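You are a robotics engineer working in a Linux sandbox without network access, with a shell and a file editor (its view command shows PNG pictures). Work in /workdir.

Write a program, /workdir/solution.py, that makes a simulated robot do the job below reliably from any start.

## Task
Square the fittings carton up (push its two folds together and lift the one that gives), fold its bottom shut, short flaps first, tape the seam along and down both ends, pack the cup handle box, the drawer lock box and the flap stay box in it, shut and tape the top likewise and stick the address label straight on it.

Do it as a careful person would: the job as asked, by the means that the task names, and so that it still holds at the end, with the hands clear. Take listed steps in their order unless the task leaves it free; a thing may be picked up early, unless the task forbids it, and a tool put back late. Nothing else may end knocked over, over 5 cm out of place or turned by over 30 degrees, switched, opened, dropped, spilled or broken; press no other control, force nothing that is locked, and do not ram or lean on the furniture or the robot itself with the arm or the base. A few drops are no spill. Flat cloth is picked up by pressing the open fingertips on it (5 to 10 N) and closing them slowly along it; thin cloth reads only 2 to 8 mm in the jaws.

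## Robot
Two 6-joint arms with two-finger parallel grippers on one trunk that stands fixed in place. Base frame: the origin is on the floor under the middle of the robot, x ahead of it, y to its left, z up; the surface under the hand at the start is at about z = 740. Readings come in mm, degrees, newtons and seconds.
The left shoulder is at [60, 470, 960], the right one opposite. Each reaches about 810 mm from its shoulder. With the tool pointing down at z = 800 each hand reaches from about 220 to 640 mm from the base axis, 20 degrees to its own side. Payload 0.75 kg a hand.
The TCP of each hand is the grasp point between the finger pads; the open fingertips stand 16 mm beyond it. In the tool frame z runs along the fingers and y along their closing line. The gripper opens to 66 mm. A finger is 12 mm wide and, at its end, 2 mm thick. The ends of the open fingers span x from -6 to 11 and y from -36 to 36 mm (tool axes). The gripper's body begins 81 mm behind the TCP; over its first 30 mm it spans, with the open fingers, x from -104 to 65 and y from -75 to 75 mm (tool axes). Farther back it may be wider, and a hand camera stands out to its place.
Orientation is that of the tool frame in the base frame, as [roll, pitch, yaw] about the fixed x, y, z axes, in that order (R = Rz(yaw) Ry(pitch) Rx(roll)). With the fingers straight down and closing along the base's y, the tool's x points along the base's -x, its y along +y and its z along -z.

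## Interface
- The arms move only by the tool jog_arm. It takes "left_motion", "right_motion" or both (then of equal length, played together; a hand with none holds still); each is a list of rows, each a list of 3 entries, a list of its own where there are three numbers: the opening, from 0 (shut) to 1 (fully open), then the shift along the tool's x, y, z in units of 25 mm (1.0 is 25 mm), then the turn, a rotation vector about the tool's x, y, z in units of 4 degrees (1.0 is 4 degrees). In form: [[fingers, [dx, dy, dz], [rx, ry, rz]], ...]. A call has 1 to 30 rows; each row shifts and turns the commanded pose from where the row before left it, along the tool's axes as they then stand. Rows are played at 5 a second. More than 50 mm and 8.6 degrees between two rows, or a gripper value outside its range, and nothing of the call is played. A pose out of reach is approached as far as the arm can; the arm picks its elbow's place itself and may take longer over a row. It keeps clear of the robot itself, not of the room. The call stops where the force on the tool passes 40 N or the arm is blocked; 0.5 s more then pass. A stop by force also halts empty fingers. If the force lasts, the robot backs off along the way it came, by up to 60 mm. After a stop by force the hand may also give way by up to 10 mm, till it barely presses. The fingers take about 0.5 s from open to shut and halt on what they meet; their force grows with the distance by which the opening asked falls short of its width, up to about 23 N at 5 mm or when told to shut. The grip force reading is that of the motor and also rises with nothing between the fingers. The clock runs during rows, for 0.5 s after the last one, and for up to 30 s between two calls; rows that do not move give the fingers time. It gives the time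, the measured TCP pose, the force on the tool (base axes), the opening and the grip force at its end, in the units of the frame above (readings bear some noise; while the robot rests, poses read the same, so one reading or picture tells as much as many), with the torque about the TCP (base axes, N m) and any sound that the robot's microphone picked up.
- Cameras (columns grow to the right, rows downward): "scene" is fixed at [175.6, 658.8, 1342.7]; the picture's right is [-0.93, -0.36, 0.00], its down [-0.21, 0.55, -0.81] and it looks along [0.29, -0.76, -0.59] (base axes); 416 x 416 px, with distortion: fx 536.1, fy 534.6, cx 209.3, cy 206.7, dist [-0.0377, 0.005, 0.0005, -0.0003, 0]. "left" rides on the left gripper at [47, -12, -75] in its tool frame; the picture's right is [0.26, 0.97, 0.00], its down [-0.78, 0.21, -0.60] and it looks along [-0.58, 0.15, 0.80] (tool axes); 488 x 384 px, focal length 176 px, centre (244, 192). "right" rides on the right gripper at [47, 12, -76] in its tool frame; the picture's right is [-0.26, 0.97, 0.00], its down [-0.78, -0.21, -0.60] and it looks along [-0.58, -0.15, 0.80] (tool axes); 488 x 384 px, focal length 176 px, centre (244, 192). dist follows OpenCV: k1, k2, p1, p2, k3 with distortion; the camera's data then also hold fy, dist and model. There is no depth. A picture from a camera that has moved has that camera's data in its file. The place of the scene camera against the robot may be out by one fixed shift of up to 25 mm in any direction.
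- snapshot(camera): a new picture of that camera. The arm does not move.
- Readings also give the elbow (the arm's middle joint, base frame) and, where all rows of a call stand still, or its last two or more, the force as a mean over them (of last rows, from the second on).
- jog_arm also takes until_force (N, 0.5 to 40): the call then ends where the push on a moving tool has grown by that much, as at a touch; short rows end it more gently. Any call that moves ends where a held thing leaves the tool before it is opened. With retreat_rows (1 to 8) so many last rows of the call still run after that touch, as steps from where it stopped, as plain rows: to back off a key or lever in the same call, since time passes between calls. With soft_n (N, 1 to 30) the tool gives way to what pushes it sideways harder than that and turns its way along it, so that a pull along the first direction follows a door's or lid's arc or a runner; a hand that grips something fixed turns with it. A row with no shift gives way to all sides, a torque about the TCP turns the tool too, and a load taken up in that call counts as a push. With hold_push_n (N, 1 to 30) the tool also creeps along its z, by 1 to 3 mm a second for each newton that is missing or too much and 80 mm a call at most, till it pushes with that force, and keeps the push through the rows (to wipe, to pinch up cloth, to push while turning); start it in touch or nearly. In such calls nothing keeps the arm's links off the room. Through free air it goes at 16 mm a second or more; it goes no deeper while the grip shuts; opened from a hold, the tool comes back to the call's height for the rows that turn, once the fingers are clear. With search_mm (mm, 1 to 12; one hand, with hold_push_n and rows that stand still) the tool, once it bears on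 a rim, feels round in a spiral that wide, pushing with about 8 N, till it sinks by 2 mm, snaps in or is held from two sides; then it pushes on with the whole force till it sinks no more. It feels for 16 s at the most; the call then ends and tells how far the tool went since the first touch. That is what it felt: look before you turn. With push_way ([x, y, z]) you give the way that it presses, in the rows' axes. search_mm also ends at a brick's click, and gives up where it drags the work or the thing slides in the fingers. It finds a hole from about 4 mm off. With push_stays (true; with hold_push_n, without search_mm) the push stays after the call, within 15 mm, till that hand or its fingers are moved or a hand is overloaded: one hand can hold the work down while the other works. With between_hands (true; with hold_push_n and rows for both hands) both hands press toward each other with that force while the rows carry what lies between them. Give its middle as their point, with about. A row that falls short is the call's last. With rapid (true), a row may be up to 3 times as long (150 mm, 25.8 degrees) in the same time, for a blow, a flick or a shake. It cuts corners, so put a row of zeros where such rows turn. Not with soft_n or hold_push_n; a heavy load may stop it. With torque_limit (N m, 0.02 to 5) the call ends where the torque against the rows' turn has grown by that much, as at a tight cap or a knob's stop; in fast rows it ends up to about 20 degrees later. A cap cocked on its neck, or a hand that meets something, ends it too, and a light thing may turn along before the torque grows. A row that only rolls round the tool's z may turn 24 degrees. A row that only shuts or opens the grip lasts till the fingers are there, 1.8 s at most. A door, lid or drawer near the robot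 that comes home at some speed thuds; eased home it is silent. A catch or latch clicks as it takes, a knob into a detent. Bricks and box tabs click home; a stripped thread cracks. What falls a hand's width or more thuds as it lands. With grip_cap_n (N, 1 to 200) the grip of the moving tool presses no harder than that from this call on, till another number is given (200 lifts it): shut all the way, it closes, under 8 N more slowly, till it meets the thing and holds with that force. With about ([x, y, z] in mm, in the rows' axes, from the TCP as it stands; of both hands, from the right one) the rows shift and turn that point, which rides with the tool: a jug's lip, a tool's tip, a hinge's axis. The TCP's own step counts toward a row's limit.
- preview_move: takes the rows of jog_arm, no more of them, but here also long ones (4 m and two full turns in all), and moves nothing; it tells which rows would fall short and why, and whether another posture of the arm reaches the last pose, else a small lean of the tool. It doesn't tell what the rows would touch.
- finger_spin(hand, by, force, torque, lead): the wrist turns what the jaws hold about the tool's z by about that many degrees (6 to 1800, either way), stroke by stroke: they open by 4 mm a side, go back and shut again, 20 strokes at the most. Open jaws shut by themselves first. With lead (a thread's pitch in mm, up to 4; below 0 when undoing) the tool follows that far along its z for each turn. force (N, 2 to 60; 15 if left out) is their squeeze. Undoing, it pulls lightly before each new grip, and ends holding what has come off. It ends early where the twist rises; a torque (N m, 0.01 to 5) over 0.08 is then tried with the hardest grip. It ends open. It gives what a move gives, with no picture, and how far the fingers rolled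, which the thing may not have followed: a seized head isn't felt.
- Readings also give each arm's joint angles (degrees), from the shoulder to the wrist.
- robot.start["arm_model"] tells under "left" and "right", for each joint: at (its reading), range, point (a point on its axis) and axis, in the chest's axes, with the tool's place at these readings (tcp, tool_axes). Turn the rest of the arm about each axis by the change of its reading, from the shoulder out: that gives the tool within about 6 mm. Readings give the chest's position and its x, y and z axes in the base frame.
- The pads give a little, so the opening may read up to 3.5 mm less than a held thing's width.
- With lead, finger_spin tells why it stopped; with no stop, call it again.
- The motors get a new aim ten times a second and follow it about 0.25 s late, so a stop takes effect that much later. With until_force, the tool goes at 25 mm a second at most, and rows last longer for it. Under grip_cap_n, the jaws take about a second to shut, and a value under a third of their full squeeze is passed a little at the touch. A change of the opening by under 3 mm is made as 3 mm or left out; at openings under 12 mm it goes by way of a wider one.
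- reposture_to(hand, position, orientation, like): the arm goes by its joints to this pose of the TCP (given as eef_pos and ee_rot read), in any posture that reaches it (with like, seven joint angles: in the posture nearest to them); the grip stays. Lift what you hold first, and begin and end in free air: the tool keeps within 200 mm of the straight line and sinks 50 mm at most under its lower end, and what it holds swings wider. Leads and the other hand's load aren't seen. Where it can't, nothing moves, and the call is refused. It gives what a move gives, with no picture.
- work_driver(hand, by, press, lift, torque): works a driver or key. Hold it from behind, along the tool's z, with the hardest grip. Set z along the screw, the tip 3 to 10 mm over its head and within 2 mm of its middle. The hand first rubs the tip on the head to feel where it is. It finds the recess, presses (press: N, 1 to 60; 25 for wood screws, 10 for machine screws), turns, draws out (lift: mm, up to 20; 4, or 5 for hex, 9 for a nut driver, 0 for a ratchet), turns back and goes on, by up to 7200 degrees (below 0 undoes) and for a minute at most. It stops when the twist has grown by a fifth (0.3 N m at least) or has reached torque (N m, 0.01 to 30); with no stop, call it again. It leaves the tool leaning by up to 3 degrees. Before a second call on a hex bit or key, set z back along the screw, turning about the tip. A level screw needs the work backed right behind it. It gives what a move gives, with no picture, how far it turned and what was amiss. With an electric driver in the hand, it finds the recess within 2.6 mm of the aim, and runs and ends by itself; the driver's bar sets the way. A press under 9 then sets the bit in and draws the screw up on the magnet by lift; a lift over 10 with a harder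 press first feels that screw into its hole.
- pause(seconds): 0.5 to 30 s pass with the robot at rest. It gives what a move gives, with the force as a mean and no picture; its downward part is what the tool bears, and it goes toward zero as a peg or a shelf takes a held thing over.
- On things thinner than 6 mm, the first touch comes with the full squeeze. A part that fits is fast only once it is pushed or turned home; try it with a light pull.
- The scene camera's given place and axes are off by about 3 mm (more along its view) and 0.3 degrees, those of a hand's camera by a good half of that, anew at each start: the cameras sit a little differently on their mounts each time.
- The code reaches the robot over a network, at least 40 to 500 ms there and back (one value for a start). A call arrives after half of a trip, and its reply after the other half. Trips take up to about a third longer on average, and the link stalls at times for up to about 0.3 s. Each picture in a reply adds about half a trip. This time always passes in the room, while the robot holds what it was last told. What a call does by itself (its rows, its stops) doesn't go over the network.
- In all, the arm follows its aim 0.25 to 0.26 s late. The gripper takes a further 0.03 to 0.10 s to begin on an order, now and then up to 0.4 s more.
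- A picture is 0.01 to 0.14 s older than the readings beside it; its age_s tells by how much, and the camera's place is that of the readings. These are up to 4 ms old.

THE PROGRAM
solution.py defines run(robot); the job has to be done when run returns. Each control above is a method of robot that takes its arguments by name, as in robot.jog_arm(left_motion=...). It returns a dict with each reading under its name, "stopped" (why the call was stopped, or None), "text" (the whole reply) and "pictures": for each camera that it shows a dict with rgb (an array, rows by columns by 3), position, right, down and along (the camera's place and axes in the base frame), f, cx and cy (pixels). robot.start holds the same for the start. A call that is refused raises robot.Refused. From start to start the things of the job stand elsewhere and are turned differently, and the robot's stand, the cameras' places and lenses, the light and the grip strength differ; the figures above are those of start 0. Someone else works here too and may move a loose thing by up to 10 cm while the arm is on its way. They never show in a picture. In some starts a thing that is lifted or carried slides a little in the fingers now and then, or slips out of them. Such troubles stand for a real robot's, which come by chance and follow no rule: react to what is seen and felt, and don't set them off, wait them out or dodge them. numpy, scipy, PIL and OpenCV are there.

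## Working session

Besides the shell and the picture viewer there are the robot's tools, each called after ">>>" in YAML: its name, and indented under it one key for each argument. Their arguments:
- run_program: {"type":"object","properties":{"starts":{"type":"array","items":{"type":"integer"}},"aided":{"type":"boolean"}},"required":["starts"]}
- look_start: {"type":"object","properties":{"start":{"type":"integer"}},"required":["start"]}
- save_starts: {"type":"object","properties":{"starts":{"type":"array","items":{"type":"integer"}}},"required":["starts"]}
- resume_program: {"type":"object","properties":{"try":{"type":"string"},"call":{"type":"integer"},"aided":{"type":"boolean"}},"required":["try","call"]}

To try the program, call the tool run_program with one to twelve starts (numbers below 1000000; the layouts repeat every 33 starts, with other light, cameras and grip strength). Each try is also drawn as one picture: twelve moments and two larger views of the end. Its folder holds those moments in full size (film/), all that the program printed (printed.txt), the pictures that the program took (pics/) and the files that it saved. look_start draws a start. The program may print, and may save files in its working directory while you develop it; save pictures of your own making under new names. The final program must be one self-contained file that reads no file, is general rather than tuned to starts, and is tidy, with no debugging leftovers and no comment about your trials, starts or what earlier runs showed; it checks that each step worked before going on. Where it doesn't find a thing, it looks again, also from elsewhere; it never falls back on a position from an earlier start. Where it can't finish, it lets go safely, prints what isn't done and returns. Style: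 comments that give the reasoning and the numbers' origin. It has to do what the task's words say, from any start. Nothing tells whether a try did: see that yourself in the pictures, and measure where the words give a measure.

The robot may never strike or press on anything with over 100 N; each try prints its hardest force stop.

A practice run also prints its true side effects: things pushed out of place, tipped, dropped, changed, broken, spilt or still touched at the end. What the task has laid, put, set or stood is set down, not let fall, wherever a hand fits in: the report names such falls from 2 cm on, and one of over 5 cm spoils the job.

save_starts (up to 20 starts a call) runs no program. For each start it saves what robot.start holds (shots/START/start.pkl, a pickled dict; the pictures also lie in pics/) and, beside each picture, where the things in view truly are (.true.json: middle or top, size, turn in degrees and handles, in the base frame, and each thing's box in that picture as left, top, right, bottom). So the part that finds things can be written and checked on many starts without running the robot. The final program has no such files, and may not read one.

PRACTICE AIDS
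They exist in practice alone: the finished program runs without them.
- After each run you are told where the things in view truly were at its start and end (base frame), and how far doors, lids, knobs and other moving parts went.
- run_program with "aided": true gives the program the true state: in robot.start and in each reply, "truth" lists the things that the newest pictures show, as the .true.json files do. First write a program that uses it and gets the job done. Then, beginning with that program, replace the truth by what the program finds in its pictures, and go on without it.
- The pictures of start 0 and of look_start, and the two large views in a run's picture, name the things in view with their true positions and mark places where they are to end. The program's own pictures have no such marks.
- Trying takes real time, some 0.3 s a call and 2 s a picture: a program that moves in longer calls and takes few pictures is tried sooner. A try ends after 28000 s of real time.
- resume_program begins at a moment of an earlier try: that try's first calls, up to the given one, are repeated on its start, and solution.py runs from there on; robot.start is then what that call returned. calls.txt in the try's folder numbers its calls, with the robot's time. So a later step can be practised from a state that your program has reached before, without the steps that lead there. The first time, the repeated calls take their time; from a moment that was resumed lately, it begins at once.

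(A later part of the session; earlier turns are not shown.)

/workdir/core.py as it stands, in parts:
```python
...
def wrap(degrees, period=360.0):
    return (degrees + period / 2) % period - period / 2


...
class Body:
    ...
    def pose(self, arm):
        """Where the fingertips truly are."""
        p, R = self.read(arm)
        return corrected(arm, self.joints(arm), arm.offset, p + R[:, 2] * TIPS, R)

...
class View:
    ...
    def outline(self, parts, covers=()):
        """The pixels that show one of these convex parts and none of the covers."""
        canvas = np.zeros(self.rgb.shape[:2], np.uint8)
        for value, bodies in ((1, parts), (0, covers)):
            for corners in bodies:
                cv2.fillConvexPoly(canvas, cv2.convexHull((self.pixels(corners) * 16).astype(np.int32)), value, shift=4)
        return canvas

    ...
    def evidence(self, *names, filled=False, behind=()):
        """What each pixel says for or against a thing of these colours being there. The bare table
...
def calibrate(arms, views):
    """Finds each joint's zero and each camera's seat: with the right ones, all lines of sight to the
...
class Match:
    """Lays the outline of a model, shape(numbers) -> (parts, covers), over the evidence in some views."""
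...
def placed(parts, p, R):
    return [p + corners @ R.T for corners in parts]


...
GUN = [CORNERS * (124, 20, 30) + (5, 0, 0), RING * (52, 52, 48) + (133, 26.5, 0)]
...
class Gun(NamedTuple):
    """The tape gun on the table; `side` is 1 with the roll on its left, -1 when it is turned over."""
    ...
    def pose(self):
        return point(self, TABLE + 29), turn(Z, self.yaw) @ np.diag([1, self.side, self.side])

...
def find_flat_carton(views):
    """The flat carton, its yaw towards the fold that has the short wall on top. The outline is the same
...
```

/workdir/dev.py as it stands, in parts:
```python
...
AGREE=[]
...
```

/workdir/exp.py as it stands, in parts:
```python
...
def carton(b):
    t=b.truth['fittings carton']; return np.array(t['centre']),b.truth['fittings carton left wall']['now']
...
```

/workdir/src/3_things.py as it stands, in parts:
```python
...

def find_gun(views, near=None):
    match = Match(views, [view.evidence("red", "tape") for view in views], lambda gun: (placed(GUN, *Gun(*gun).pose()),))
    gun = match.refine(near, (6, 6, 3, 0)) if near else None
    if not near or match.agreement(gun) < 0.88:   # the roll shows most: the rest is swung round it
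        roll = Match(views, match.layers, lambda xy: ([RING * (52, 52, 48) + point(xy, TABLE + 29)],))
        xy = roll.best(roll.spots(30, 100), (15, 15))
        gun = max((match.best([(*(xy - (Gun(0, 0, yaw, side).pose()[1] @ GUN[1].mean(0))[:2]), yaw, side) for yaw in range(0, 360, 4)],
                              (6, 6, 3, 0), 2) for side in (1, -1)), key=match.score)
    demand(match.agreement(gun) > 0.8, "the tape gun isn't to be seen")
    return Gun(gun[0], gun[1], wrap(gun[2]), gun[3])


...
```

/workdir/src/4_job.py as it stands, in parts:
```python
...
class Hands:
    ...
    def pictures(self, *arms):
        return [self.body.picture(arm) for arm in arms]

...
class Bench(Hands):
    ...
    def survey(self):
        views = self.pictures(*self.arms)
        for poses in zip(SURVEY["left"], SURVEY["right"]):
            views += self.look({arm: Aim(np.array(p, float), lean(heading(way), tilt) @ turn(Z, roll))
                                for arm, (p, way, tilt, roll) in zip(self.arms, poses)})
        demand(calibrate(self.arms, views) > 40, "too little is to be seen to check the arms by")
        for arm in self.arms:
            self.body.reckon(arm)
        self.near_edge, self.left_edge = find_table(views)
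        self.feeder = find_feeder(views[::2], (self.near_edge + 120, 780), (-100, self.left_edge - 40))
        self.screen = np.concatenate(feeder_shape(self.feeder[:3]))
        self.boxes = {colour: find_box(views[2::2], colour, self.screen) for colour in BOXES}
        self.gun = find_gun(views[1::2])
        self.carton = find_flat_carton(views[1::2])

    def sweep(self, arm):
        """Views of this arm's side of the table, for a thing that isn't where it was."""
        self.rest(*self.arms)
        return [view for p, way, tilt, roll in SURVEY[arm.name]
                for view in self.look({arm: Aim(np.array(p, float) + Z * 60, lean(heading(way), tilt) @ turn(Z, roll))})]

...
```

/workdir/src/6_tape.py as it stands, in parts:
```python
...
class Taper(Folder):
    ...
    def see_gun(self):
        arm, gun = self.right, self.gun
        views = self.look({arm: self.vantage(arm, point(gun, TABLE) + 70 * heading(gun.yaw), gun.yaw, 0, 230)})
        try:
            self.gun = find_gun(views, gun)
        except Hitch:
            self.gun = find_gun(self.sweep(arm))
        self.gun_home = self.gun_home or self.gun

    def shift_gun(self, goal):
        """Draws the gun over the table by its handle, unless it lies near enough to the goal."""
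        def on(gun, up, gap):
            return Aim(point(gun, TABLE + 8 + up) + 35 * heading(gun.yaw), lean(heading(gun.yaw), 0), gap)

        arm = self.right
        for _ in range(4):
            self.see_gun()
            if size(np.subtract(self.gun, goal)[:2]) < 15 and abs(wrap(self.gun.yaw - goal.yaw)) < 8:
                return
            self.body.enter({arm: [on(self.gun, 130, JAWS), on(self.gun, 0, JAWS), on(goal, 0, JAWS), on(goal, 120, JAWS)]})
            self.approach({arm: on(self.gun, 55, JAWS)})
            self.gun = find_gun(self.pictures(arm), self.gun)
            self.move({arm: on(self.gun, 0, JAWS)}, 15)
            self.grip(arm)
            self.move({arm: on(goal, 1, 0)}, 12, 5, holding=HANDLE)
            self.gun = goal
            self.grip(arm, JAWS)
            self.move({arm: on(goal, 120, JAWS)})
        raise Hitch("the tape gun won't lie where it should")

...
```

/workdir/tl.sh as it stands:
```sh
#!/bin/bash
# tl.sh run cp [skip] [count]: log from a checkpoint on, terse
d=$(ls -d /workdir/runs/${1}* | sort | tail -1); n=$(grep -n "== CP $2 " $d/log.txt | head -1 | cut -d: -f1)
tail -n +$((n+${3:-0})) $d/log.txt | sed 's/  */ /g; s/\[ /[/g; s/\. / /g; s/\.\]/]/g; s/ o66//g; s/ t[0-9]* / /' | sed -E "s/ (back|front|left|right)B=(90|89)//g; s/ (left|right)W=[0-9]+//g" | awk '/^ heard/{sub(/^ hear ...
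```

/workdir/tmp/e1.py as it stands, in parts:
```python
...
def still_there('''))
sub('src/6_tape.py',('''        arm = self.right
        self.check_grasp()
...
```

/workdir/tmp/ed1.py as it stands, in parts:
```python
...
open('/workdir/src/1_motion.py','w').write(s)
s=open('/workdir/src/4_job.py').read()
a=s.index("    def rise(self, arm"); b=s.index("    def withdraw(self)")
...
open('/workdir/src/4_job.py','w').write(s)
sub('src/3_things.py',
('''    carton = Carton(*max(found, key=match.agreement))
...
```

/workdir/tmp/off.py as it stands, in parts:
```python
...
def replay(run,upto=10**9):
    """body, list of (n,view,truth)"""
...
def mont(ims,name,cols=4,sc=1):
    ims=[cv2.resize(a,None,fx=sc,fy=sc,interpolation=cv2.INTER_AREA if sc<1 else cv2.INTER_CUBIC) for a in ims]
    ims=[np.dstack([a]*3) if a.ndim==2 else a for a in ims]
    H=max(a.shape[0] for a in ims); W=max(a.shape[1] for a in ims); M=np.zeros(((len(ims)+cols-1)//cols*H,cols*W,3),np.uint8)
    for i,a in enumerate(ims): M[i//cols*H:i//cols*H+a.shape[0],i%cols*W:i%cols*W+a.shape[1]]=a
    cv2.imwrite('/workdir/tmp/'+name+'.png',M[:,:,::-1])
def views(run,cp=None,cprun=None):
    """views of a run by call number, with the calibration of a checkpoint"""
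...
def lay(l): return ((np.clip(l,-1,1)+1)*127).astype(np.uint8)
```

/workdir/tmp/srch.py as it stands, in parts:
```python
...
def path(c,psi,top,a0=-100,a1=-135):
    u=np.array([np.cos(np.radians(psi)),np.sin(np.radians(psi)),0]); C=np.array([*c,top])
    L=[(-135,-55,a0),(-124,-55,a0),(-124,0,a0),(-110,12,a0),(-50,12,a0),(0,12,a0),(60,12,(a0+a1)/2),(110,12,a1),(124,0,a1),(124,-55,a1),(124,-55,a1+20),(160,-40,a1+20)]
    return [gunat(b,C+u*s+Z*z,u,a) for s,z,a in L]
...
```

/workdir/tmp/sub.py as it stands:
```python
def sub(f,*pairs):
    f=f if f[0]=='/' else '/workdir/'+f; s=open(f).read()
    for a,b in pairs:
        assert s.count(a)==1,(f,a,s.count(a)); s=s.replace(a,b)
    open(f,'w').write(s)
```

```bash
cd /workdir; cat src/5_carton.py; cat dev.py | head -120; ls runs | tail -30
```

```text
TOUCH = 746.0   # leaning fingertips touch the table at this height
TAPING_PLACE = (355, -132), 140   # in the middle of the places where the wrists have room for the whole strip


def route(script, arm):
    return [aim for plan, _ in script for aim in plan.get(arm, ())]


def shifted(script, by):
    return [({arm: [aim.moved(by.get(arm, 0)) for aim in aims] for arm, aims in plan.items()}, mm) for plan, mm in script]


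class Folder(Bench):
    """Moving and folding the carton. A script is a list of (plan, mm a row): its first plan leads through
    free air to just short of the carton. Scripts depend on the carton's place alone, so they also serve to
    find a place where the hands can do them."""

    guesses = ()      # the states that the carton may be in, if it has been touched since it was last seen
    creased = False   # whether the upper short flaps have been creased
    holder = None     # the hand that must hold its short flap down
    shifts = 0        # how often it has been moved for the step in hand

    def see(self, behind=()):
        """Looks at the carton from both ends."""
        if self.guesses:
            block = self.guesses[0].block()
            target, way = block.at(z=TABLE + max(block.height - 70, 0)), np.clip(wrap(block.yaw - 100, 180) + 100, 70, 135)
            self.views = self.look({arm: self.vantage(arm, target, way + 90 + 90 * arm.side, 40) for arm in self.arms})
            self.carton, self.guesses = find_carton(self.views, *self.guesses, behind=behind), ()
        return self.carton

    def fits(self, script, *arms):
        return script and all(self.clear(aims) and reachable(arm, aims, 4) for arm in arms or self.arms if (aims := route(script, arm)))

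    def suits(self, carton, *scripts):
        """It stands with its middle well on the table but short of the leaflet at the back, touches nothing,
        and the hands can do these scripts."""
        rim = carton.block().rim()
        return (self.near_edge + (65 if carton.lying else 80) < carton.x < max(self.near_edge + 140, 410)
                and all(thing.distance(rim) > 8 for thing in self.obstacles())
                and all(self.fits(script(carton)) for script in scripts))

    def place_for(self, scripts, xy, yaw):
        """The place nearest to xy that suits, if possible with 8 mm to spare, which is how well the carton can be set down."""
        @cache
        def suits(dx, dy, by):
            return self.suits(self.carton.put(np.add(xy, (dx, dy)), yaw + by), *scripts)

        places = sorted(product(range(-64, 121, 8), range(-200, 161, 8), (0, 8, -8)), key=lambda place: size(np.multiply(place, (1, 1, 8))))
        for spare, (dx, dy, by) in product((8, 0), places):
            if all(suits(dx + a * spare, dy + b * spare, by) for a, b in ((0, 0), (1, 0), (-1, 0), (0, 1), (0, -1))):
                return self.carton.put(np.add(xy, (dx, dy)), yaw + by)
        raise Hitch("there is no room to work on the carton")

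    def in_place(self, scripts, xy, yaw):
        """Whether the carton lies well for these scripts. If not, it is moved towards a place where it does."""
        carton = self.carton
        shifts, self.shifts = self.shifts, 0
        if abs(wrap(carton.yaw - yaw)) < 12 and self.suits(carton, *scripts):
            return True
        shut = bool(carton.long_left + carton.long_right > 20)
        goal = self.place_for(scripts + [lambda there: self.sliding(there, there)] * shut, xy, carton.yaw + wrap(yaw - carton.yaw))
        if size(np.subtract(goal, carton)[:3] * (1, 1, 2)) < 4 * shifts:   # it comes no nearer than this
            return True
        self.shifts = shifts + 1
        if carton.shear < 60:
            self.drag_carton(goal)
        elif carton.lying:
            scripts = [self.carrying(carton, goal, (90, 90) if carton.lower_shut else (-90, -90), (0, 0), 25 * Z + off * carton.n)
                       for off in (0, 18, -18, 34)]
            self.work(next(filter(self.fits, scripts), scripts[-1]), goal)
        elif shut:
            self.slide(goal)
        else:
            self.work(self.towing(carton, goal), goal)
        return False

    def begin(self, script, *outcomes):
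        """Goes to the beginning of a script and makes sure that the carton is still there."""
        plan = script[0][0]
        self.rest(*(arm for arm in self.arms if arm not in plan))
        self.guesses = (self.carton,)
        self.body.enter({arm: route(script, arm) for arm in plan})
        self.approach(plan)
        demand(still_there(self.pictures(*plan), self.carton), "the carton has been moved")
        self.guesses = *outcomes, self.carton

    def perform(self, script, **options):
        for plan, mm in script:
            self.move(plan, mm, 5, **options)

    def work(self, script, *outcomes):
        self.begin(script, *outcomes)
        self.perform(script[1:])

    # ---- moving it

    def drag_carton(self, goal):
        """The flat carton is drawn by its top. Two hands turn it by 50 degrees at a time;
        if the left one can't reach, the right one fetches it."""
        carton, by = self.carton, np.clip(goal.yaw - self.carton.yaw, -50, 50)
        top, goal = TABLE + 10, goal._replace(yaw=carton.yaw + by)
        middles = {share: carton.towards(goal, share).middle for share in np.linspace(0, 1, 5)}
        routes = {arm: self.pressing(arm, [middle + 100 * arm.side * heading(90 + by * (share - 0.5)) for share, middle in middles.items()],
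                                     top, tilts=(30, 45, 55, 15)) for arm in self.arms}
        if not all(routes.values()):
            routes, goal = {self.right: self.pressing(self.right, middles.values(), top)}, goal._replace(yaw=carton.yaw)
            demand(routes[self.right], "the carton is out of reach")
        self.begin([({arm: [aims[0].moved(Z * 90)] for arm, aims in routes.items()}, 35)], goal)
        self.drag(routes, 5)

    def sliding(self, carton, goal):
        """With its long flaps folded it has no handle: the fingers stand astride two opposite corners."""
        def corner(arm, share, out=0, up=0):
            there, (tilt, camera_up) = carton.towards(goal, share), leans[arm]
            reach = (there.u * LONG + diagonal * SHORT * heading(there.yaw - there.shear)) * arm.side / 2
            return Aim(there.middle + reach + unit(reach) * (out - 11) + Z * (up - 10), lean(-unit(reach), tilt, camera_up), 30)

        for diagonal in (1, -1):
            options = {arm: product((40, 25, 55), (False, True)) for arm in self.arms}
            leans = {arm: next(options[arm]) for arm in self.arms}
            while all(leans.values()):
                script = [(self.both(corner, (0, 22, 130), (0, 22)), 30), (self.both(corner, (0,)), 8),
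                          (self.both(corner, *zip(np.linspace(0, 1, 7)[1:])), 12), (self.both(corner, (1, 22)), 12),
                          (self.both(corner, (1, 22, 130)), 35)]
                unfit = [arm for arm in self.arms if not self.fits(script, arm)]
                if not unfit:
                    return script
                leans.update({arm: next(options[arm], None) for arm in unfit})
        return None

    def slide(self, goal):
        """In one go, or else to a stage from which the hands can take it on by its other corners."""
        stages = [self.carton.towards(goal._replace(x=goal.x + out / share), share) for out in (0, 15, 30) for share in (1, 0.6, 0.3, 0.05)]
        scripts = [(stage, script) for stage in stages if self.suits(stage) and (script := self.sliding(self.carton, stage))]
        demand(scripts, "the carton's corners are out of reach")
        stage, script = next(((stage, script) for stage, script in scripts if self.sliding(stage, goal)), scripts[0])
        self.work(script, stage)

    def towing(self, carton, goal):
        """The right hand pinches the near long flap. That turns an open carton without shearing it."""
        def pinch(share, up, gap):
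            there = carton.towards(goal, share)
            return Aim(there.top - there.n * 77 + Z * (42 + up), lean(there.u, tilt), gap)

        for tilt in (0, 15, 30):
            script = [({self.right: [pinch(*station) for station in stations]}, mm) for stations, mm in (
                ([(0, 75, 40), (0, 45, 40)], 35), ([(0, 0, 40)], 15), ([(0, 0, 0)] * 3, 15),
                ([(share, 0.5, 0) for share in np.linspace(0, 1, 7)[1:]], 15), ([(1, 0, 33)] * 3, 15), ([(1, 70, 33)], 30))]
            if self.fits(script):
                break
        return script

    def carrying(self, carton, goal, rolls, lifts, hold):
        """The open fingertips of both hands clamp the short walls, `hold` off their middle, and carry the carton
        or roll it about the line between them, just clear of the table. The hands come in `lifts` off the level;
        from about 15 degrees on they hold far less well."""
        corners = np.concatenate(carton.parts()) - carton.middle - hold
        end = goal.middle + turn(Z, goal.yaw - carton.yaw) @ turn(carton.u, rolls[1] - rolls[0]) @ hold

        def clamp(arm, share, up, apart, force=0):
            roll, lift = (a + (b - a) * share for a, b in (rolls, lifts))
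            u, lowest = carton.towards(goal, share).u, (corners @ turn(carton.u, roll - rolls[0])[2]).min()
            p = point((carton.middle + hold) * (1 - share) + end * share, TABLE - lowest + up)
            return Aim(p + u * arm.side * apart, turn(u, roll) @ lean(-u * arm.side, 90 - lift), JAWS, -u * arm.side * force)

        return [(self.both(clamp, (0, 80, 150), (0, 0, 135)), 35),
                (self.both(clamp, (0, 0, 116), (0, 0, 112, 15)), 8),
                (self.both(clamp, *((share, 12, 112, 15) for share in np.linspace(0, 1, 7))), 12),
                (self.both(clamp, (1, 0, 112, 15)), 6),
                (self.both(clamp, (1, 0, 112), (1, 0, 140)), 10),
                (self.both(clamp, (1, 110, 170)), 35)]

    def rolled(self, carton):
        """A quarter turn: the tube onto its top flaps, and once its bottom is taped, back and over onto that."""
        if carton.lying:
            return carton._replace(lying=0, shear=90, yaw=90)
        return Carton(carton.x, carton.y, 90, lying=1, lower_shut=1)

    def rolling(self, carton, goal=None):
        """Fingertips spread along the 150 mm of the walls hold the open tube square; across them, it would fold up.
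        When it lies it is held high, for the fingers' rail then stands on end."""
        hold = carton.lying * (25 * Z + 20 * carton.lower_shut * carton.n)
        first = -90 if carton.lying and not carton.lower_shut else 90
        return self.carrying(carton, goal or self.rolled(carton), (first, 0), (0, 12), hold)

    def roll(self):
        if self.in_place([self.rolling], (320, -165), 90):
            carton, rolled = self.carton, self.rolled(self.carton)
            # As it is stood up, it is also taken as far as can be towards the middle, where the flaps are folded.
            goals = [rolled.put((max(315, self.near_edge + 92), y), 90) for y in np.arange(-40, carton.y, -20) if carton.lying]
            goal = next((goal for goal in goals if self.suits(goal) and self.fits(self.rolling(carton, goal))), rolled)
            self.work(self.rolling(carton, goal), goal)

    # ---- squaring it

    def squaring(self, carton):
        """The left fingertips hold one fold on the table, the right ones push against the other and lift it.
        The creases spring back by 45 degrees, so the walls are bent on to their stop at 135: the hands keep
        squeezing the two folds together while the carton rocks up on the fold between them."""
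        u, first = carton.u, max(carton.shear - 5, 0)
        held = point(carton, TOUCH + 1.5) + u * (112 + 75 * cos(carton.shear))
        pivot = point(held - u * 222, 744)

        def press(arm, angle, inwards, up=0):
            if arm is self.left:
                return Aim(held - u * min(inwards if angle == first else 10, 10) + Z * up, lean(-u, 48), JAWS)
            return Aim(pivot + Z * (max(151 * sin(angle), 3.5) + up) + u * (inwards - 151 * cos(angle)), lean(u, 40), JAWS)

        def squeeze(arm, angle, rocked, lift, inwards=3, up=0):
            wall, foot = Z * sin(angle - rocked) - u * cos(angle - rocked), pivot - 12 * u - Z
            folds = foot + 222 * (u * cos(rocked) + Z * sin(rocked)) + 7 * wall, foot + 150 * wall
            along = unit(folds[1] - folds[0]) * inwards
            if arm is self.left:
                R = lean(-u, 90 - lift)
                return Aim(folds[0] + along + 6 * R[:, 0] + Z * up, R, JAWS)
            return Aim(folds[1] - along + Z * up / 3, lean(u, 40 + 0.7 * rocked), JAWS)

        lifting = ((10, 20), (20, 20), (30, 20), (40, 15), (50, 5), (70, 0), (85, 0), (97, 0))
        return [(self.both(press, (first, -14, 120), (first, -14, 25)), 35),
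                (self.both(press, (first, -14)), 8),
                (self.both(press, (first, 10)), 5),
                (self.both(press, *(station for station in lifting if station[0] > first)), 8),
                (self.both(squeeze, (104, 6, 33), (112, 12, 22), (122, 17, 12), (132, 21, 6), (137, 22, 5, 8)), 7),
                (self.both(squeeze, (125, 15, 14), (112, 7, 28), (100, 1, 38), (90, 0, 40, 0), (84, 0, 40, -10)), 7),
                (self.both(squeeze, (84, 0, 40, -55, 150)), 35)]

    def square(self):
        def opened(carton, shear=83):
            return carton.put(point(carton, 0) + carton.u * (75 * (cos(carton.shear) - cos(shear)) - 12), carton.yaw)._replace(shear=shear)

        def rolling(carton):   # even if it has wandered 12 mm towards the robot
            return self.rolling(opened(carton._replace(x=carton.x - 12)))

        if self.in_place([self.squaring, rolling], (335, -230), 90):
            script = self.squaring(self.carton)
            self.begin(script, opened(self.carton), opened(self.carton, 35))
            if self.carton.shear < 15:
                # The folds are only 7 mm thick, so the fingertips feel for the table.
                # Then they keep just off it: leaning as they do, they would dig in.
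                self.bear({arm: aims[0] for arm, aims in script[1][0].items()}, 3)
                script = shifted(script, {arm: Z * (self.body.pose(arm)[0][2] - TOUCH) for arm in self.arms})
                self.approach({arm: [aims[0].moved(Z * 8), aims[0].moved(Z)] for arm, aims in script[1][0].items()}, mm=5)
            self.perform(script[2:] if self.carton.shear < 15 else script[1:])

    def truing(self, carton):
        """Fingers astride the two sharp corners of the standing tube push these together, 12 degrees past square."""
        def corner(arm, off, out=0, up=0):
            diagonal = carton.u * (LONG + SHORT * sin(off)) + carton.n * SHORT * cos(off) * (1 if carton.shear < 90 else -1)
            way = unit(diagonal) * arm.side
            return Aim(carton.middle + way * (size(diagonal) / 2 - 10 + out) + Z * (28 + up), lean(-way, 62), 30)

        off = abs(carton.shear - 90)
        return [(self.both(corner, (off, 50, 90), (off, 35)), 35),
                (self.both(corner, (off,), (-12,), (0, 10)), 6),
                (self.both(corner, (0, 35), (0, 60, 100)), 30)]

    def true_up(self):
        if self.in_place([self.truing], (345, -150), 120 if self.carton.shear < 90 else 60):
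            self.work(self.truing(self.carton), self.carton._replace(shear=90))

    # ---- folding the flaps

    def folding_short(self, carton):
        """Each hand's inner finger folds a short flap in. A flap springs back to about half the angle that it was
        bent to, so the jaws then straddle the wall and pinch the flap against it: from 165 degrees it ends level."""
        def straddle(arm, out, up, gap=56, tilt=0, push=np.zeros(2)):
            way = carton.u * arm.side
            R = turn(np.cross(Z, way), tilt)
            return Aim(carton.middle + way * out + Z * (HINGE_SHORT + up) + R @ way * gap / 2, R @ lean(carton.n, 0), gap,
                       -way * push[0] - Z * push[1])

        def fold(arm, angle):
            far, face = 50 - angle / 8, np.array([cos(angle), sin(angle)])
            return straddle(arm, *(111 - far * sin(angle), far * cos(angle)) + 4 * face, 56, 18 - angle / 7, 3 * face)

        return [(self.both(straddle, (160, 110, 56, 18), (140, 55, 56, 18)), 35),
                (self.both(straddle, (121, 50, 56, 18)), 10),
                (self.both(fold, *zip(range(15, 91, 15))), 10),
                (self.both(straddle, (71, -10), (71, -33)), 8),
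                (self.both(straddle, (86, -33, 30), *[(99, -33, 14)] * 3), 4),
                (self.both(straddle, (71, -33), (71, -33), (71, 37), (100, 110, 56, 20)), 10)]

    def fold_short_flaps(self):
        if self.in_place([self.folding_short], (325, -60), 90):
            script = self.folding_short(self.carton)
            self.begin(script, self.carton._replace(short=88))
            self.perform(script[1:-1])
            # A box in its way keeps a flap from being creased far enough: then the jaws stay wider.
            widest = max(self.arms, key=self.body.gap)
            self.holder = widest if self.body.gap(widest) > 18 else None
            self.perform(script[-1:])
            self.creased = True

    def folding_long(self, carton):
        """Both long flaps at once, so that the pushes cancel: they take 7 N each, and the carton weighs about 1 N.
        But a short flap that stands over 8 degrees high jams them. Then one hand holds that flap level, and the
        carton with it, while the other folds a long flap over it and holds that for the second one."""
        holder, other = self.holder, self.arms[self.holder is self.left]

        def on_flap(arm, angle, force, far, off=4):
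            out = carton.n * arm.side
            way, face = Z * cos(angle) - out * sin(angle), out * cos(angle) + Z * sin(angle)
            return Aim(carton.middle + Z * HINGE_LONG + out * 77 + way * far + face * (off + angle / 30), lean(-Y * arm.side, 45), 0, -face * force)

        def fold(arms, *stations):
            return {arm: [on_flap(arm, *station) for station in stations] for arm in arms}

        def folding(*arms):
            return [(fold(arms, (angle, 7.5 * min(angle / 12, 1), 64 - angle / 10)), 6) for angle in (0, 10, 18, 27, 38, 50, 63, 77, 90)]

        def hold(*stations):
            return {holder: [Aim(carton.middle + (80 * carton.u + 25 * carton.n) * holder.side + Z * (HINGE_SHORT + 2 + up),
                                 lean(-carton.u * holder.side, 25), 0, -force * Z) for up, force in stations]}

        ready = (0, 0, 125, 30), (0, 0, 62, 30)
        leaving = fold(self.arms, (90, 5, 55), (75, 4, 55), (60, 2, 55), (40, 0, 55, 8), (30, 0, 70, 40)), 10
        if not holder:
            return [(fold(self.arms, *ready), 35), *folding(*self.arms), leaving]
        return [(hold((110, 0), (45, 0)) | fold([other], *ready), 35), (hold((15, 0), (0, 18)), 6),
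                *folding(other), (fold([other], (90, 18, 55)), 6),
                (hold((0, 0), (110, 0)), 20), (fold([holder], *ready), 35), *folding(holder), leaving]

    def fold_long_flaps(self):
        """The carton is first turned to where it will be taped, for with these flaps folded it is harder to move."""
        if self.in_place([self.folding_long, self.taping], *TAPING_PLACE):
            script, n, extra = self.folding_long(self.carton), self.carton.n, 0.0
            self.begin(script, self.carton._replace(long_left=47, long_right=47))
            for plan, mm in script[1:]:
                self.move({arm: [aim._replace(push=aim.push - n * extra * (arm is self.left) * (aim.push @ n < -1)) for aim in aims]
                           for arm, aims in plan.items()}, mm)
                # The left arm is pushed across its first joint, which is soft: it adds 0.14 N for each mm that it trails.
                extra += 0.14 * self.body.lag(self.left) @ n * (self.left.aim.push @ n < -1)
                self.creased = abs(self.body.force(self.right) @ n) < 18
                demand(self.creased, "the long flaps jam on the short ones")
"""development harness around core.py: logs calls, pictures, truth; checkpoints for resume"""
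import sys,os,pickle,glob,traceback,time
sys.path.insert(0,'/workdir')
import numpy as np, cv2, core
np.set_printoptions(precision=1,suppress=True,linewidth=160)
LOG=None; TAP=None
def say(*a):
    global LOG
    if LOG is None: LOG=open('log.txt','w',buffering=1)
    print(*a,file=LOG)
class Tap:
    def __init__(s,robot,n=0):
        global TAP; TAP=s
        s.robot=robot; s.start=robot.start; s.Refused=robot.Refused; s.n=n; s.truth={}; s.fresh={}; s.out=open('calls.pkl','wb'); s.note('start',{},s.start); s.body=None
        os.makedirs('my',exist_ok=True)
    def note(s,name,k,r):
        s.fresh={t['name']:t for t in r.get('truth') or []}; s.truth.update(s.fresh)
        pickle.dump((s.n,name,k,r),s.out); s.out.flush()
    def __getattr__(s,name):
        def f(**k):
            try: r=getattr(s.robot,name)(**k)
            except s.Refused as e: say('   REFUSED',name,e); raise
            s.n+=1; s.note(name,k,r)
            if name=='snapshot': cv2.imwrite(f"my/{s.n:03d}_{k['camera']}.png",r['pictures'][k['camera']]['rgb'][:,:,::-1])
            if r.get('stopped'): say('   STOP',r['stopped'][:110])
            for key in r:
                if 'out of reach' in key or key=='heard': say('  ',key[:24],r[key])
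            return r
        return f
def line(b,arms,tag=''):
    r=b.reply
    say(f"#{TAP.n} {tag}t{r['clock']:.0f}",' | '.join(f"{a.name[0]} {a.aim.p.round().astype(int)} e{b.lag(a).round().astype(int)} F{np.round(r.get(a.name+'_mean force',r[a.name+'_wrist_force'])).astype(int)} o{b.gap(a):.0f}" for a in arms))
_move=core.Body.move
def move(s,plan,*a,**k):
    try: return _move(s,plan,*a,**k)
    finally: line(s,list(plan))
core.Body.move=move
def load(run):
    d=run if os.path.isdir(run) else glob.glob(f'/workdir/runs/{run}*')[0]; f=open(d+'/calls.pkl','rb'); L=[]
    while True:
        try: L.append(pickle.load(f))
        except EOFError: return L

# ---- job harness
def tstate():
    o=[]
    if not TAP: return ""
    for n,t in sorted(TAP.fresh.items()):
        if 'now' in t: o.append(n.replace('fittings carton ','').replace(' flap','').replace(' bottom','B').replace(' top','T').replace(' wall','W')+'=%g'%round(t['now']))
    t=TAP.fresh.get('fittings carton inside')
    return (f"in{np.round(t['top']).astype(int)} {t['yaw']:.0f} " if t else '')+' '.join(x for x in o if not x.endswith(('=0','=-0')))
def logged(name,extra=None):
    f=getattr(core,name)
    def g(*a,**k):
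        try: r=f(*a,**k)
        except core.Hitch as e: say('  ',name,'FAILED',e,AGREE[-1:]); overlay(name); raise
        say('  ',name,np.round(np.array(r,float),1),extra(a,r) if extra else ''); overlay(name); return r
    setattr(core,name,g)
def tr(n):
    t=TAP and TAP.truth.get(n); return f"true {t['handles'][0] if 'handles' in t else t['centre']} {t['yaw']} {t.get('tilt')}" if t else ''
AGREE=[]
_ag=core.Match.agreement
LASTM=[]
def ag(s,n): r=_ag(s,n); AGREE.append(r); LASTM[:]=[s,n]; return r
def overlay(name):
    if not LASTM or not TAP: return
    m,n=LASTM; ims=[]
    for v,l in list(zip(m.views,m.layers))[:4]:
        a=v.rgb[:,:,::-1].copy(); cv2.drawContours(a,cv2.findContours(v.outline(*m.shape(n)),cv2.RETR_LIST,cv2.CHAIN_APPROX_NONE)[0],-1,(0,255,0),1)
        ims.append(np.vstack([a[::1],cv2.cvtColor(((l+1)*127).astype(np.uint8),cv2.COLOR_GRAY2BGR)]))
    cv2.imwrite(f'my/ov_{TAP.n:03d}_{name}.jpg',np.hstack(ims)); LASTM.clear()
core.Match.agreement=ag
REF=[]
_rf=core.Match.refine
def rf(s,g,*a,**k): r=_rf(s,g,*a,**k); REF.append((r-np.array(g,float))[:3].round(1)); return r
core.Match.refine=rf
last=lambda:'agree %.2f '%AGREE[-1]
logged('find_carton',lambda a,r:last()+tstate()); logged('find_box',lambda a,r:last()+a[1]+' '+tr(core.BOX_NAMES[a[1]])); logged('find_gun',lambda a,r:last()+tr('red tape gun'))
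logged('find_feeder',lambda a,r:last()+tr('label feeder')); logged('find_table'); logged('calibrate'); logged('still_there',lambda a,r:last()+str(REF[-1]))
_fg=core.find_grasp
def fg(*a):
    try: r=_fg(*a)
    except core.Hitch: say('   find_grasp FAILED',AGREE[-1:]); overlay('grasp'); raise
    R=a[2]@r[1].T; say('   find_grasp',r[0].round(1),core.rotation_vector(r[1]@core.Taper.usual_grasp[1].T).round(1),last(),'handle',(a[1]-R@r[0]).round(),tr('red tape gun')); overlay('grasp'); return r
core.find_grasp=fg
for n in ('label_skew','label_on_feeder','tape_seen'):
    if hasattr(core,n): logged(n,lambda a,r,n=n:(last() if AGREE else '')+tr('address label' if 'label' in n else 'red tape gun'))
def checkpoint(job,tag):
    b=job.body; r=b.robot; b.robot=None; reply=b.reply; b.reply={k:v for k,v in reply.items() if k!='pictures'}; views=job.__dict__.pop('views',None)
    os.makedirs('cp',exist_ok=True); pickle.dump(job,open(f'cp/{TAP.n}.pkl','wb')); b.robot=r; job.views=views
    say(f'== CP {TAP.n} {tag} t{reply["clock"]:.0f}')
_next=core.Job.next_step; SEEN=[]
def next_step(s):
    checkpoint(s,''); r=_next(s); say('== STEP',r and r.__name__)
    SEEN.append(r and r.__name__)
    if r and (r.__name__ in STOP or TAP.n>LIMIT or SEEN[-(12):]==[r.__name__]*(12)): raise SystemExit
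    return r
next_step.__name__='next_step'; core.Job.next_step=next_step
_wd=core.Hands.withdraw; HITCHES=[]
def withdraw(s):
    say('== HITCH',repr(sys.exc_info()[1])); HITCHES.append(1)
    if len(HITCHES)>MAXH: raise SystemExit
    _wd(s)
core.Hands.withdraw=withdraw
STOP=(); LIMIT=10**6; MAXH=3
def run(robot,resume=None,stop=(),maxh=3,limit=10**6,then=None):
    global STOP,MAXH,LIMIT; STOP,MAXH,LIMIT=stop,maxh,limit
    try:
        if resume:
            job=pickle.load(open(glob.glob(f'/workdir/runs/{resume[0]}*/cp/{resume[1]}.pkl')[0],'rb')); job.body.robot=Tap(robot,resume[1]); job.rise=job.body.rise
            then(job) if then else job.finish()
        else: core.run(Tap(robot))
    except SystemExit: say('== stopped')
    except Exception: say(traceback.format_exc()[-600:])
079_start30
080_start30
081_start133
081_start134
081_start135
081_start136
082_start137
082_start138
082_start139
082_start140
083_start141
083_start142
083_start143
083_start144
084_start141
084_start142
085_start145
085_start146
085_start147
085_start148
085_start149
085_start150
086_start145
087_start145
088_start151
088_start152
088_start153
088_start154
088_start155
088_start156
```

```bash
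cd /workdir; cat > tmp/g2.py <<'E'
import sys; sys.path.insert(0,'/workdir/tmp')
from off import *
ims=[]
for run in sys.argv[1:]:
    b,V=replay(run,20); calibrate(b.arms,V[:14]); vs=V[1:14:2]; t=V[13].truth.get('red tape gun')
    c=find_flat_carton(vs)
    g=Gun(*t['handles'][0][:2],t['yaw']); print(run,t, c)
    v=vs[1]
    for nm,parts in (('card',c.parts()),('roll',placed(GUN[1:],*g.pose())),('handle',placed(GUN[:1],*g.pose()))):
        for v in vs[:3]:
            m=(v.outline(parts)>0)&v.clear
            if m.sum()>30: print(nm,m.sum(),np.percentile(wrap(v.hue[m]),[20,50,80]).round(),np.percentile(v.saturation[m],[20,50,80]).round(2),np.percentile(v.light[m],[20,50,80]).round(2))
    ims+=[vs[0].rgb,lay(vs[0].evidence('red','tape')),vs[5].rgb,lay(vs[5].evidence('red','tape'))]
mont(ims,'a',4,0.8)
E
python3 tmp/g2.py 088_start155 088_start156
```

```text
088_start155 {'name': 'red tape gun', 'centre': [386.0, -602.0, 769.0], 'size': [307.0, 125.0, 58.0], 'yaw': 2.0, 'tilt': 0, 'foot_top_z': [740.0, 798.0], 'handles': [[293.0, -622.0, 769.0]]} Carton(x=np.float64(388.469420585348), y=np.float64(-314.44872575837104), yaw=np.float64(99.39606237346166), shear=np.float64(91.84706672277453), short=np.float64(0.0), long_left=np.float64(0.0), long_right=np.float64(0.0), lying=np.float64(1.0), lower_shut=np.float64(0.0))
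card 14056 [31. 31. 32.] [0.4 0.4 0.4] [0.8 0.8 0.8]
card 37770 [28. 29. 30.] [0.2 0.5 0.5] [0.8 0.8 1. ]
card 26324 [28. 29. 30.] [0.2 0.5 0.5] [0.8 0.8 0.9]
roll 2773 [ 6. 24. 26.] [0.4 0.6 0.6] [0.6 0.8 0.8]
roll 109 [30. 32. 33.] [0.2 0.2 0.2] [0.7 0.7 0.7]
handle 2181 [ 6.  6. 14.] [0.5 0.6 0.7] [0.6 0.7 0.9]
handle 761 [6. 6. 9.] [0.5 0.7 0.7] [0.6 0.7 0.8]
088_start156 {'name': 'red tape gun', 'centre': [472.0, -522.0, 769.0], 'size': [307.0, 125.0, 58.0], 'yaw': 13.0, 'tilt': 0, 'foot_top_z': [740.0, 798.0], 'handles': [[385.0, -561.0, 769.0]]} Carton(x=np.float64(258.48461555942765), y=np.float64(-239.77221448577856), yaw=np.float64(103.96014497371634), shear=np.float64(2.7450532457146), short=np.float64(0.0), long_left=np.float64(0.0), long_right=np.float64(0.0), lying=np.float64(1.0), lower_shut=np.float64(0.0))
card 16123 [30. 31. 32.] [0.3 0.4 0.4] [0.7 0.7 0.8]
card 32340 [31. 32. 33.] [0.3 0.3 0.3] [0.3 0.7 0.8]
card 32000 [31. 32. 33.] [0.3 0.4 0.4] [0.2 0.7 0.8]
roll 762 [18. 28. 29.] [0.5 0.5 0.6] [0.5 0.6 0.6]
handle 1319 [1. 2. 3.] [0.5 0.6 0.6] [0.6 0.7 0.7]
handle 147 [0. 1. 3.] [0.5 0.6 0.6] [0.7 0.8 0.9]
```

View /workdir/tmp/a.png

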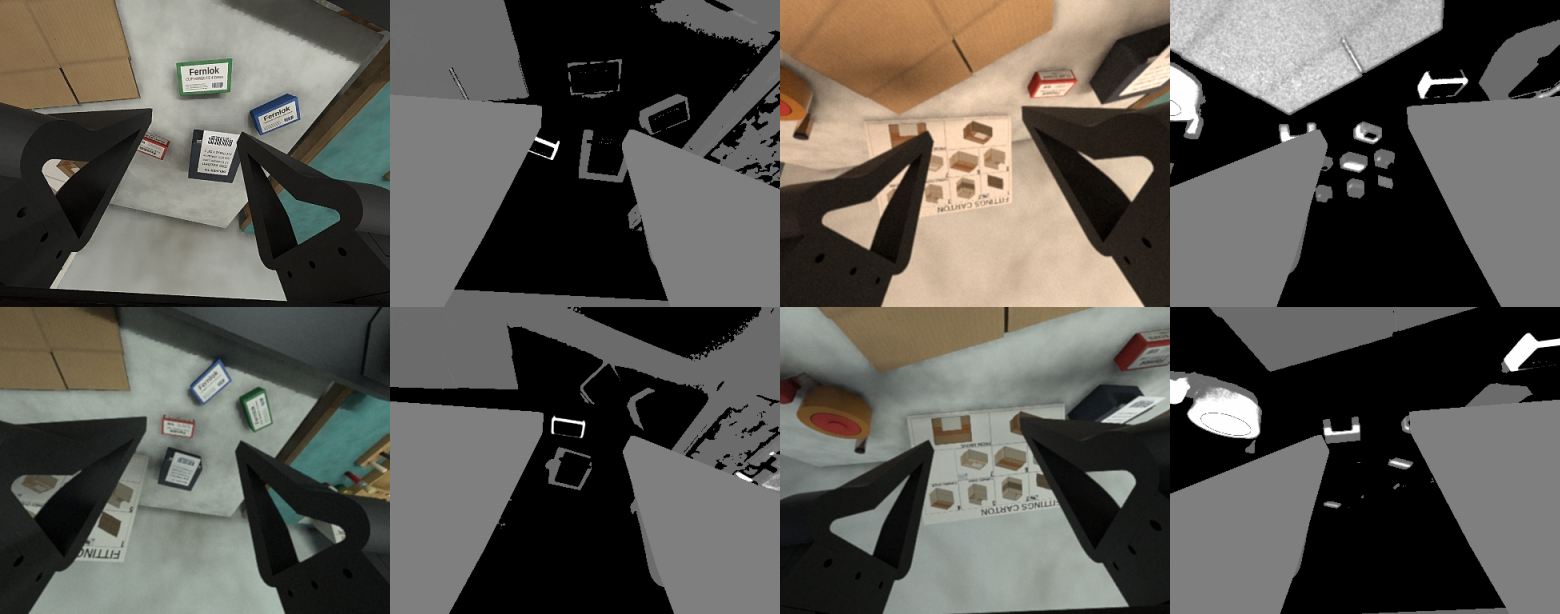

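```bash
cd /workdir; cat tmp/sub.py; python3 - <<'E'
import sys; sys.path.insert(0,'tmp')
from sub import sub
sub('src/3_things.py',('''def find_gun(views, near=None):
    match = Match(views, [view.evidence("red", "tape") for view in views], lambda gun: (placed(GUN, *Gun(*gun).pose()),))''',
'''def find_gun(views, carton, near=None):
    """To some cameras card is as deep in colour as tape, so the carton's part of each picture is left out."""
    match = Match(views, [view.evidence("red", "tape", behind=carton.parts()) for view in views],
                  lambda gun: (placed(GUN, *Gun(*gun).pose()),))'''))
sub('src/4_job.py',('''        self.gun = find_gun(views[1::2])
        self.carton = find_flat_carton(views[1::2])''','''        self.carton = find_flat_carton(views[1::2])
        self.gun = find_gun(views[1::2], self.carton)'''))
sub('src/6_tape.py',('find_gun(views, gun)','find_gun(views, self.carton, gun)'),('find_gun(self.sweep(arm))','find_gun(self.sweep(arm), self.carton)'),('find_gun(self.pictures(arm), self.gun)','find_gun(self.pictures(arm), self.carton, self.gun)'))
E
./build.sh; cat > tmp/g1.py <<'E'
import sys; sys.path.insert(0,'/workdir/tmp')
from off import *
for d in sorted(glob.glob('/workdir/runs/'+sys.argv[1])):
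    run=d.split('/')[-1]
    b,V=replay(run,20); V=[v for v in V if v.n>0][:14]; calibrate(b.arms,V); vs=V[1::2]; t=V[13].truth.get('red tape gun')
    c=find_flat_carton(vs)
    h=find_gun(vs,c); print(run[-3:],np.round(c[:4]),np.round(h),round(dev.AGREE[-1],2),t and (t['handles'][0][:2],t['yaw']))
E
python3 tmp/g1.py '088*'; ./tl.sh 088_start154 430 0 70 | cut -c1-200
```

```text
def sub(f,*pairs):
    f=f if f[0]=='/' else '/workdir/'+f; s=open(f).read()
    for a,b in pairs:
        assert s.count(a)==1,(f,a,s.count(a)); s=s.replace(a,b)
    open(f,'w').write(s)
151 [ 384. -279.   61.    2.] [ 419. -610.   12.    1.] 0.95 ([426.0, -606.0], 14.0)
152 [ 498. -246.   84.    2.] [ 414. -563.   11.    1.] 0.96 ([411.0, -561.0], 12.0)
153 [ 468. -330.   93.    1.] [ 372. -641.    8.    1.] 0.93 ([374.0, -640.0], 9.0)
154 [ 369. -262.   94.   -0.] [ 364. -567.    7.    1.] 0.94 ([375.0, -566.0], 8.0)
155 [ 393. -346.  107.  102.] [ 276. -628.    1.    1.] 0.96 ([293.0, -622.0], 2.0)
156 [ 258. -239.  104.    3.] [ 385. -560.   13.    1.] 0.92 ([385.0, -561.0], 13.0)
#3 l [300 230 980] e[0 1 1] F[1 -3 -1] | r [300 -300 980] e[0 0 -1] F[4 2 0]
#6 l [400 330 970] e[-2 0 0] F[-3 -1 0] | r [420 -470 970] e[-1 1 -2] F[-2 1 0]
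#9 l [450 150 940] e[-3 1 1] F[-4 1 0] | r [470 -300 950] e[-1 1 -1] F[-3 -1 0]
#12 l [350 30 950] e[-2 2 1] F[-1 3 0] | r [340 -240 950] e[-1 -1 -1] F[1 1 -1]
#15 l [300 120 1000] e[-2 1 3] F[1 -1 -1] | r [300 -400 1000] e[-1 0 -1] F[1 0 -2]
#18 l [430 200 1010] e[1 1 -1] F[-2 2 -1] | r [430 -480 1010] e[-2 0 -2] F[-3 0 -1]
 calibrate 269.0 
 find_table [210 415] 
 find_feeder [483.3 46.9 -1.2 118 120 75 ] agree 0.82 true [486.0, 52.0, 777.0] -91.0 0
 find_box [351.8 277.5 10 90 45 35 ] agree 0.88 red true [353.0, 280.0, 757.0] 11.0 0
 find_box [314.4 31.6 42.7 85 52 40 ] agree 0.95 blue true [317.0, 35.0, 760.0] 43.0 0
 find_box [527.5 253.3 56.8 100 55 42 ] agree 0.76 green true [527.0, 257.0, 761.0] 59.0 0
 find_gun [363.9 -567 6.6 1 ] agree 0.94 true [375.0, -566.0, 769.0] 8.0 0
 find_carton [369.2 -261.7 93.5 -0.1 0 0 0 1 0 ] agree 0.99 in[323 -187 818] -86 backW=178
#21 l [308 43 931] e[-1 -1 1] F[0 0 2]
 find_box [314.5 32.6 42.6 85 52 40 ] agree 0.96 blue true [317.0, 35.0, 760.0] 43.0 0
#23 l [329 46 875] e[0 0 2] F[-2 3 0]
#24 l [329 46 825] e[-1 0 2] F[0 0 1]
 find_box [355.2 2.2 42.7 85 52 40 ] agree 0.98 blue true [358.0, 6.0, 760.0] 43.0 0
== HITCH Hitch('the drawer lock box has been moved')
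#26 l [328 46 827] e[1 3 -5] F[1 0 1]
#27 l [328 46 892] e[2 1 -7] F[1 -1 -3]
#28 l [328 46 1010] e[2 2 -6] F[-3 3 -2]
#29 l [310 330 1000] e[1 0 -6] F[2 -1 0]
#30 r [422 -483 1007] e[0 0 0] F[-1 0 0]
#31 r [428 -483 1072] e[1 0 -1] F[-3 0 -1]
#32 r [310 -450 1000] e[1 -1 0] F[2 -1 1]
#33 l [348 13 931] e[1 5 -7] F[-2 4 -1]
 find_box [355.5 2.9 42.3 85 52 40 ] agree 0.96 blue true [358.0, 6.0, 760.0] 43.0 0
#35 l [341 -11 875] e[3 3 -7] F[-4 5 0]
#36 l [341 -11 825] e[3 4 -9] F[0 1 0]
 find_box [356.8 3.7 42.6 85 52 40 ] agree 0.99 blue true [358.0, 6.0, 760.0] 43.0 0
#38 l [342 -10 787] e[3 1 0] F[0 0 0]
#39 l [342 -10 787] e[3 2 0] F[0 1 1]
#40 l [342 -10 755] e[0 1 1] F[0 2 1]
#41 l [342 -10 755] e[0 0 1] F[-1 2 3] o51
#42 l [246 321 767] e[2 -3 0] F[1 0 0] o51
#43 l [246 321 755] e[2 -3 3] F[0 2 12] o51
#44 l [246 321 755] e[2 -3 1] F[0 1 2]
#45 l [246 321 845] e[1 -4 1] F[1 0 -3]
 find_box [260 331.6 44.3 85 52 40 ] agree 0.97 blue true [260.0, 334.0, 760.0] 45.0 0
#47 l [246 321 1010] e[-3 -1 1] F[0 0 -1]
#48 r [310 -450 1010] e[0 -1 1] F[-1 0 -2]
#49 l [310 330 1000] e[-2 0 1] F[-2 1 -2] | r [310 -450 1000] e[0 0 0] F[0 0 2]
#50 r [453 -557 970] e[1 1 -2] F[-3 0 -1]
 find_gun [364 -567.6 7.2 1 ] agree 0.94 true [375.0, -566.0, 769.0] 8.0 0
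#52 r [399 -563 878] e[1 1 -1] F[3 0 0]
#53 r [399 -563 803] e[2 1 -1] F[0 1 2]
#54 r [399 -563 803] e[1 1 -1] F[1 0 2]
 find_gun [365.3 -566.7 7 1 ] agree 0.96 true [375.0, -566.0, 769.0] 8.0 0
#56 r [400 -562 748] e[-1 0 1] F[1 0 0]
#57 r [400 -562 748] e[-2 0 0] F[0 -1 3] o22
#58 r [444 -641 749] e[-1 1 0] F[-1 0 -2] o22
#59 r [444 -641 749] e[0 0 0] F[-2 1 0]
#60 r [444 -641 868] e[-2 0 -1] F[1 0 -2]
#61 r [497 -627 970] e[-2 1 -1] F[-4 2 -1]
 find_gun [411.5 -648.5 15.2 1 ] agree 0.94 true [422.0, -646.0, 769.0] 16.0 0
#63 l [310 330 1010] e[-2 0 -1] F[-1 0 -1]
#64 r [497 -627 1010] e[-2 2 -1] F[-3 2 -1]
#65 l [310 330 1000] e[-3 0 -1] F[1 -2 2] | r [310 -450 1000] e[-1 -3 -2] F[3 0 0]
== CP 65 t135
#66 l [362 -142 914] e[-6 0 3] F[-3 4 0] | r [377 -381 914] e[-1 -2 -1] F[-2 0 0]
 find_carton [368.1 -262.4 94.2 0.1 0 0 0 1 0 ] agree 0.99 in[323 -187 818] -86 backW=178
== STEP square
#69 l [364 -162 840] e[-8 -2 0] F[-2 4 1] o0 | r [372 -362 840] e[0 -2 1] F[2 0 1] o0
 still_there 1.0 agree 1.00 [1 1.6 -0.2]
#72 l [364 -162 775] e[3 -1 1] F[-2 5 1] o0 | r [372 -362 775] e[-1 -1 1] F[1 -1 1] o0
#73 l [364 -162 759] e[1 -1 5] F[-2 1 2] o0 | r [372 -362 759] e[-3 -1 -2] F[-1 0 2] o0
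#74 l [364 -162 758] e[1 -1 5] F[-1 1 2] o0 | r [372 -362 758] e[-3 -1 -2] F[-1 0 2] o0
#75 l [364 -162 756] e[1 -1 4] F[-1 2 1] o0 | r [372 -362 756] e[-3 -1 -1] F[-3 -1 2] o0
```

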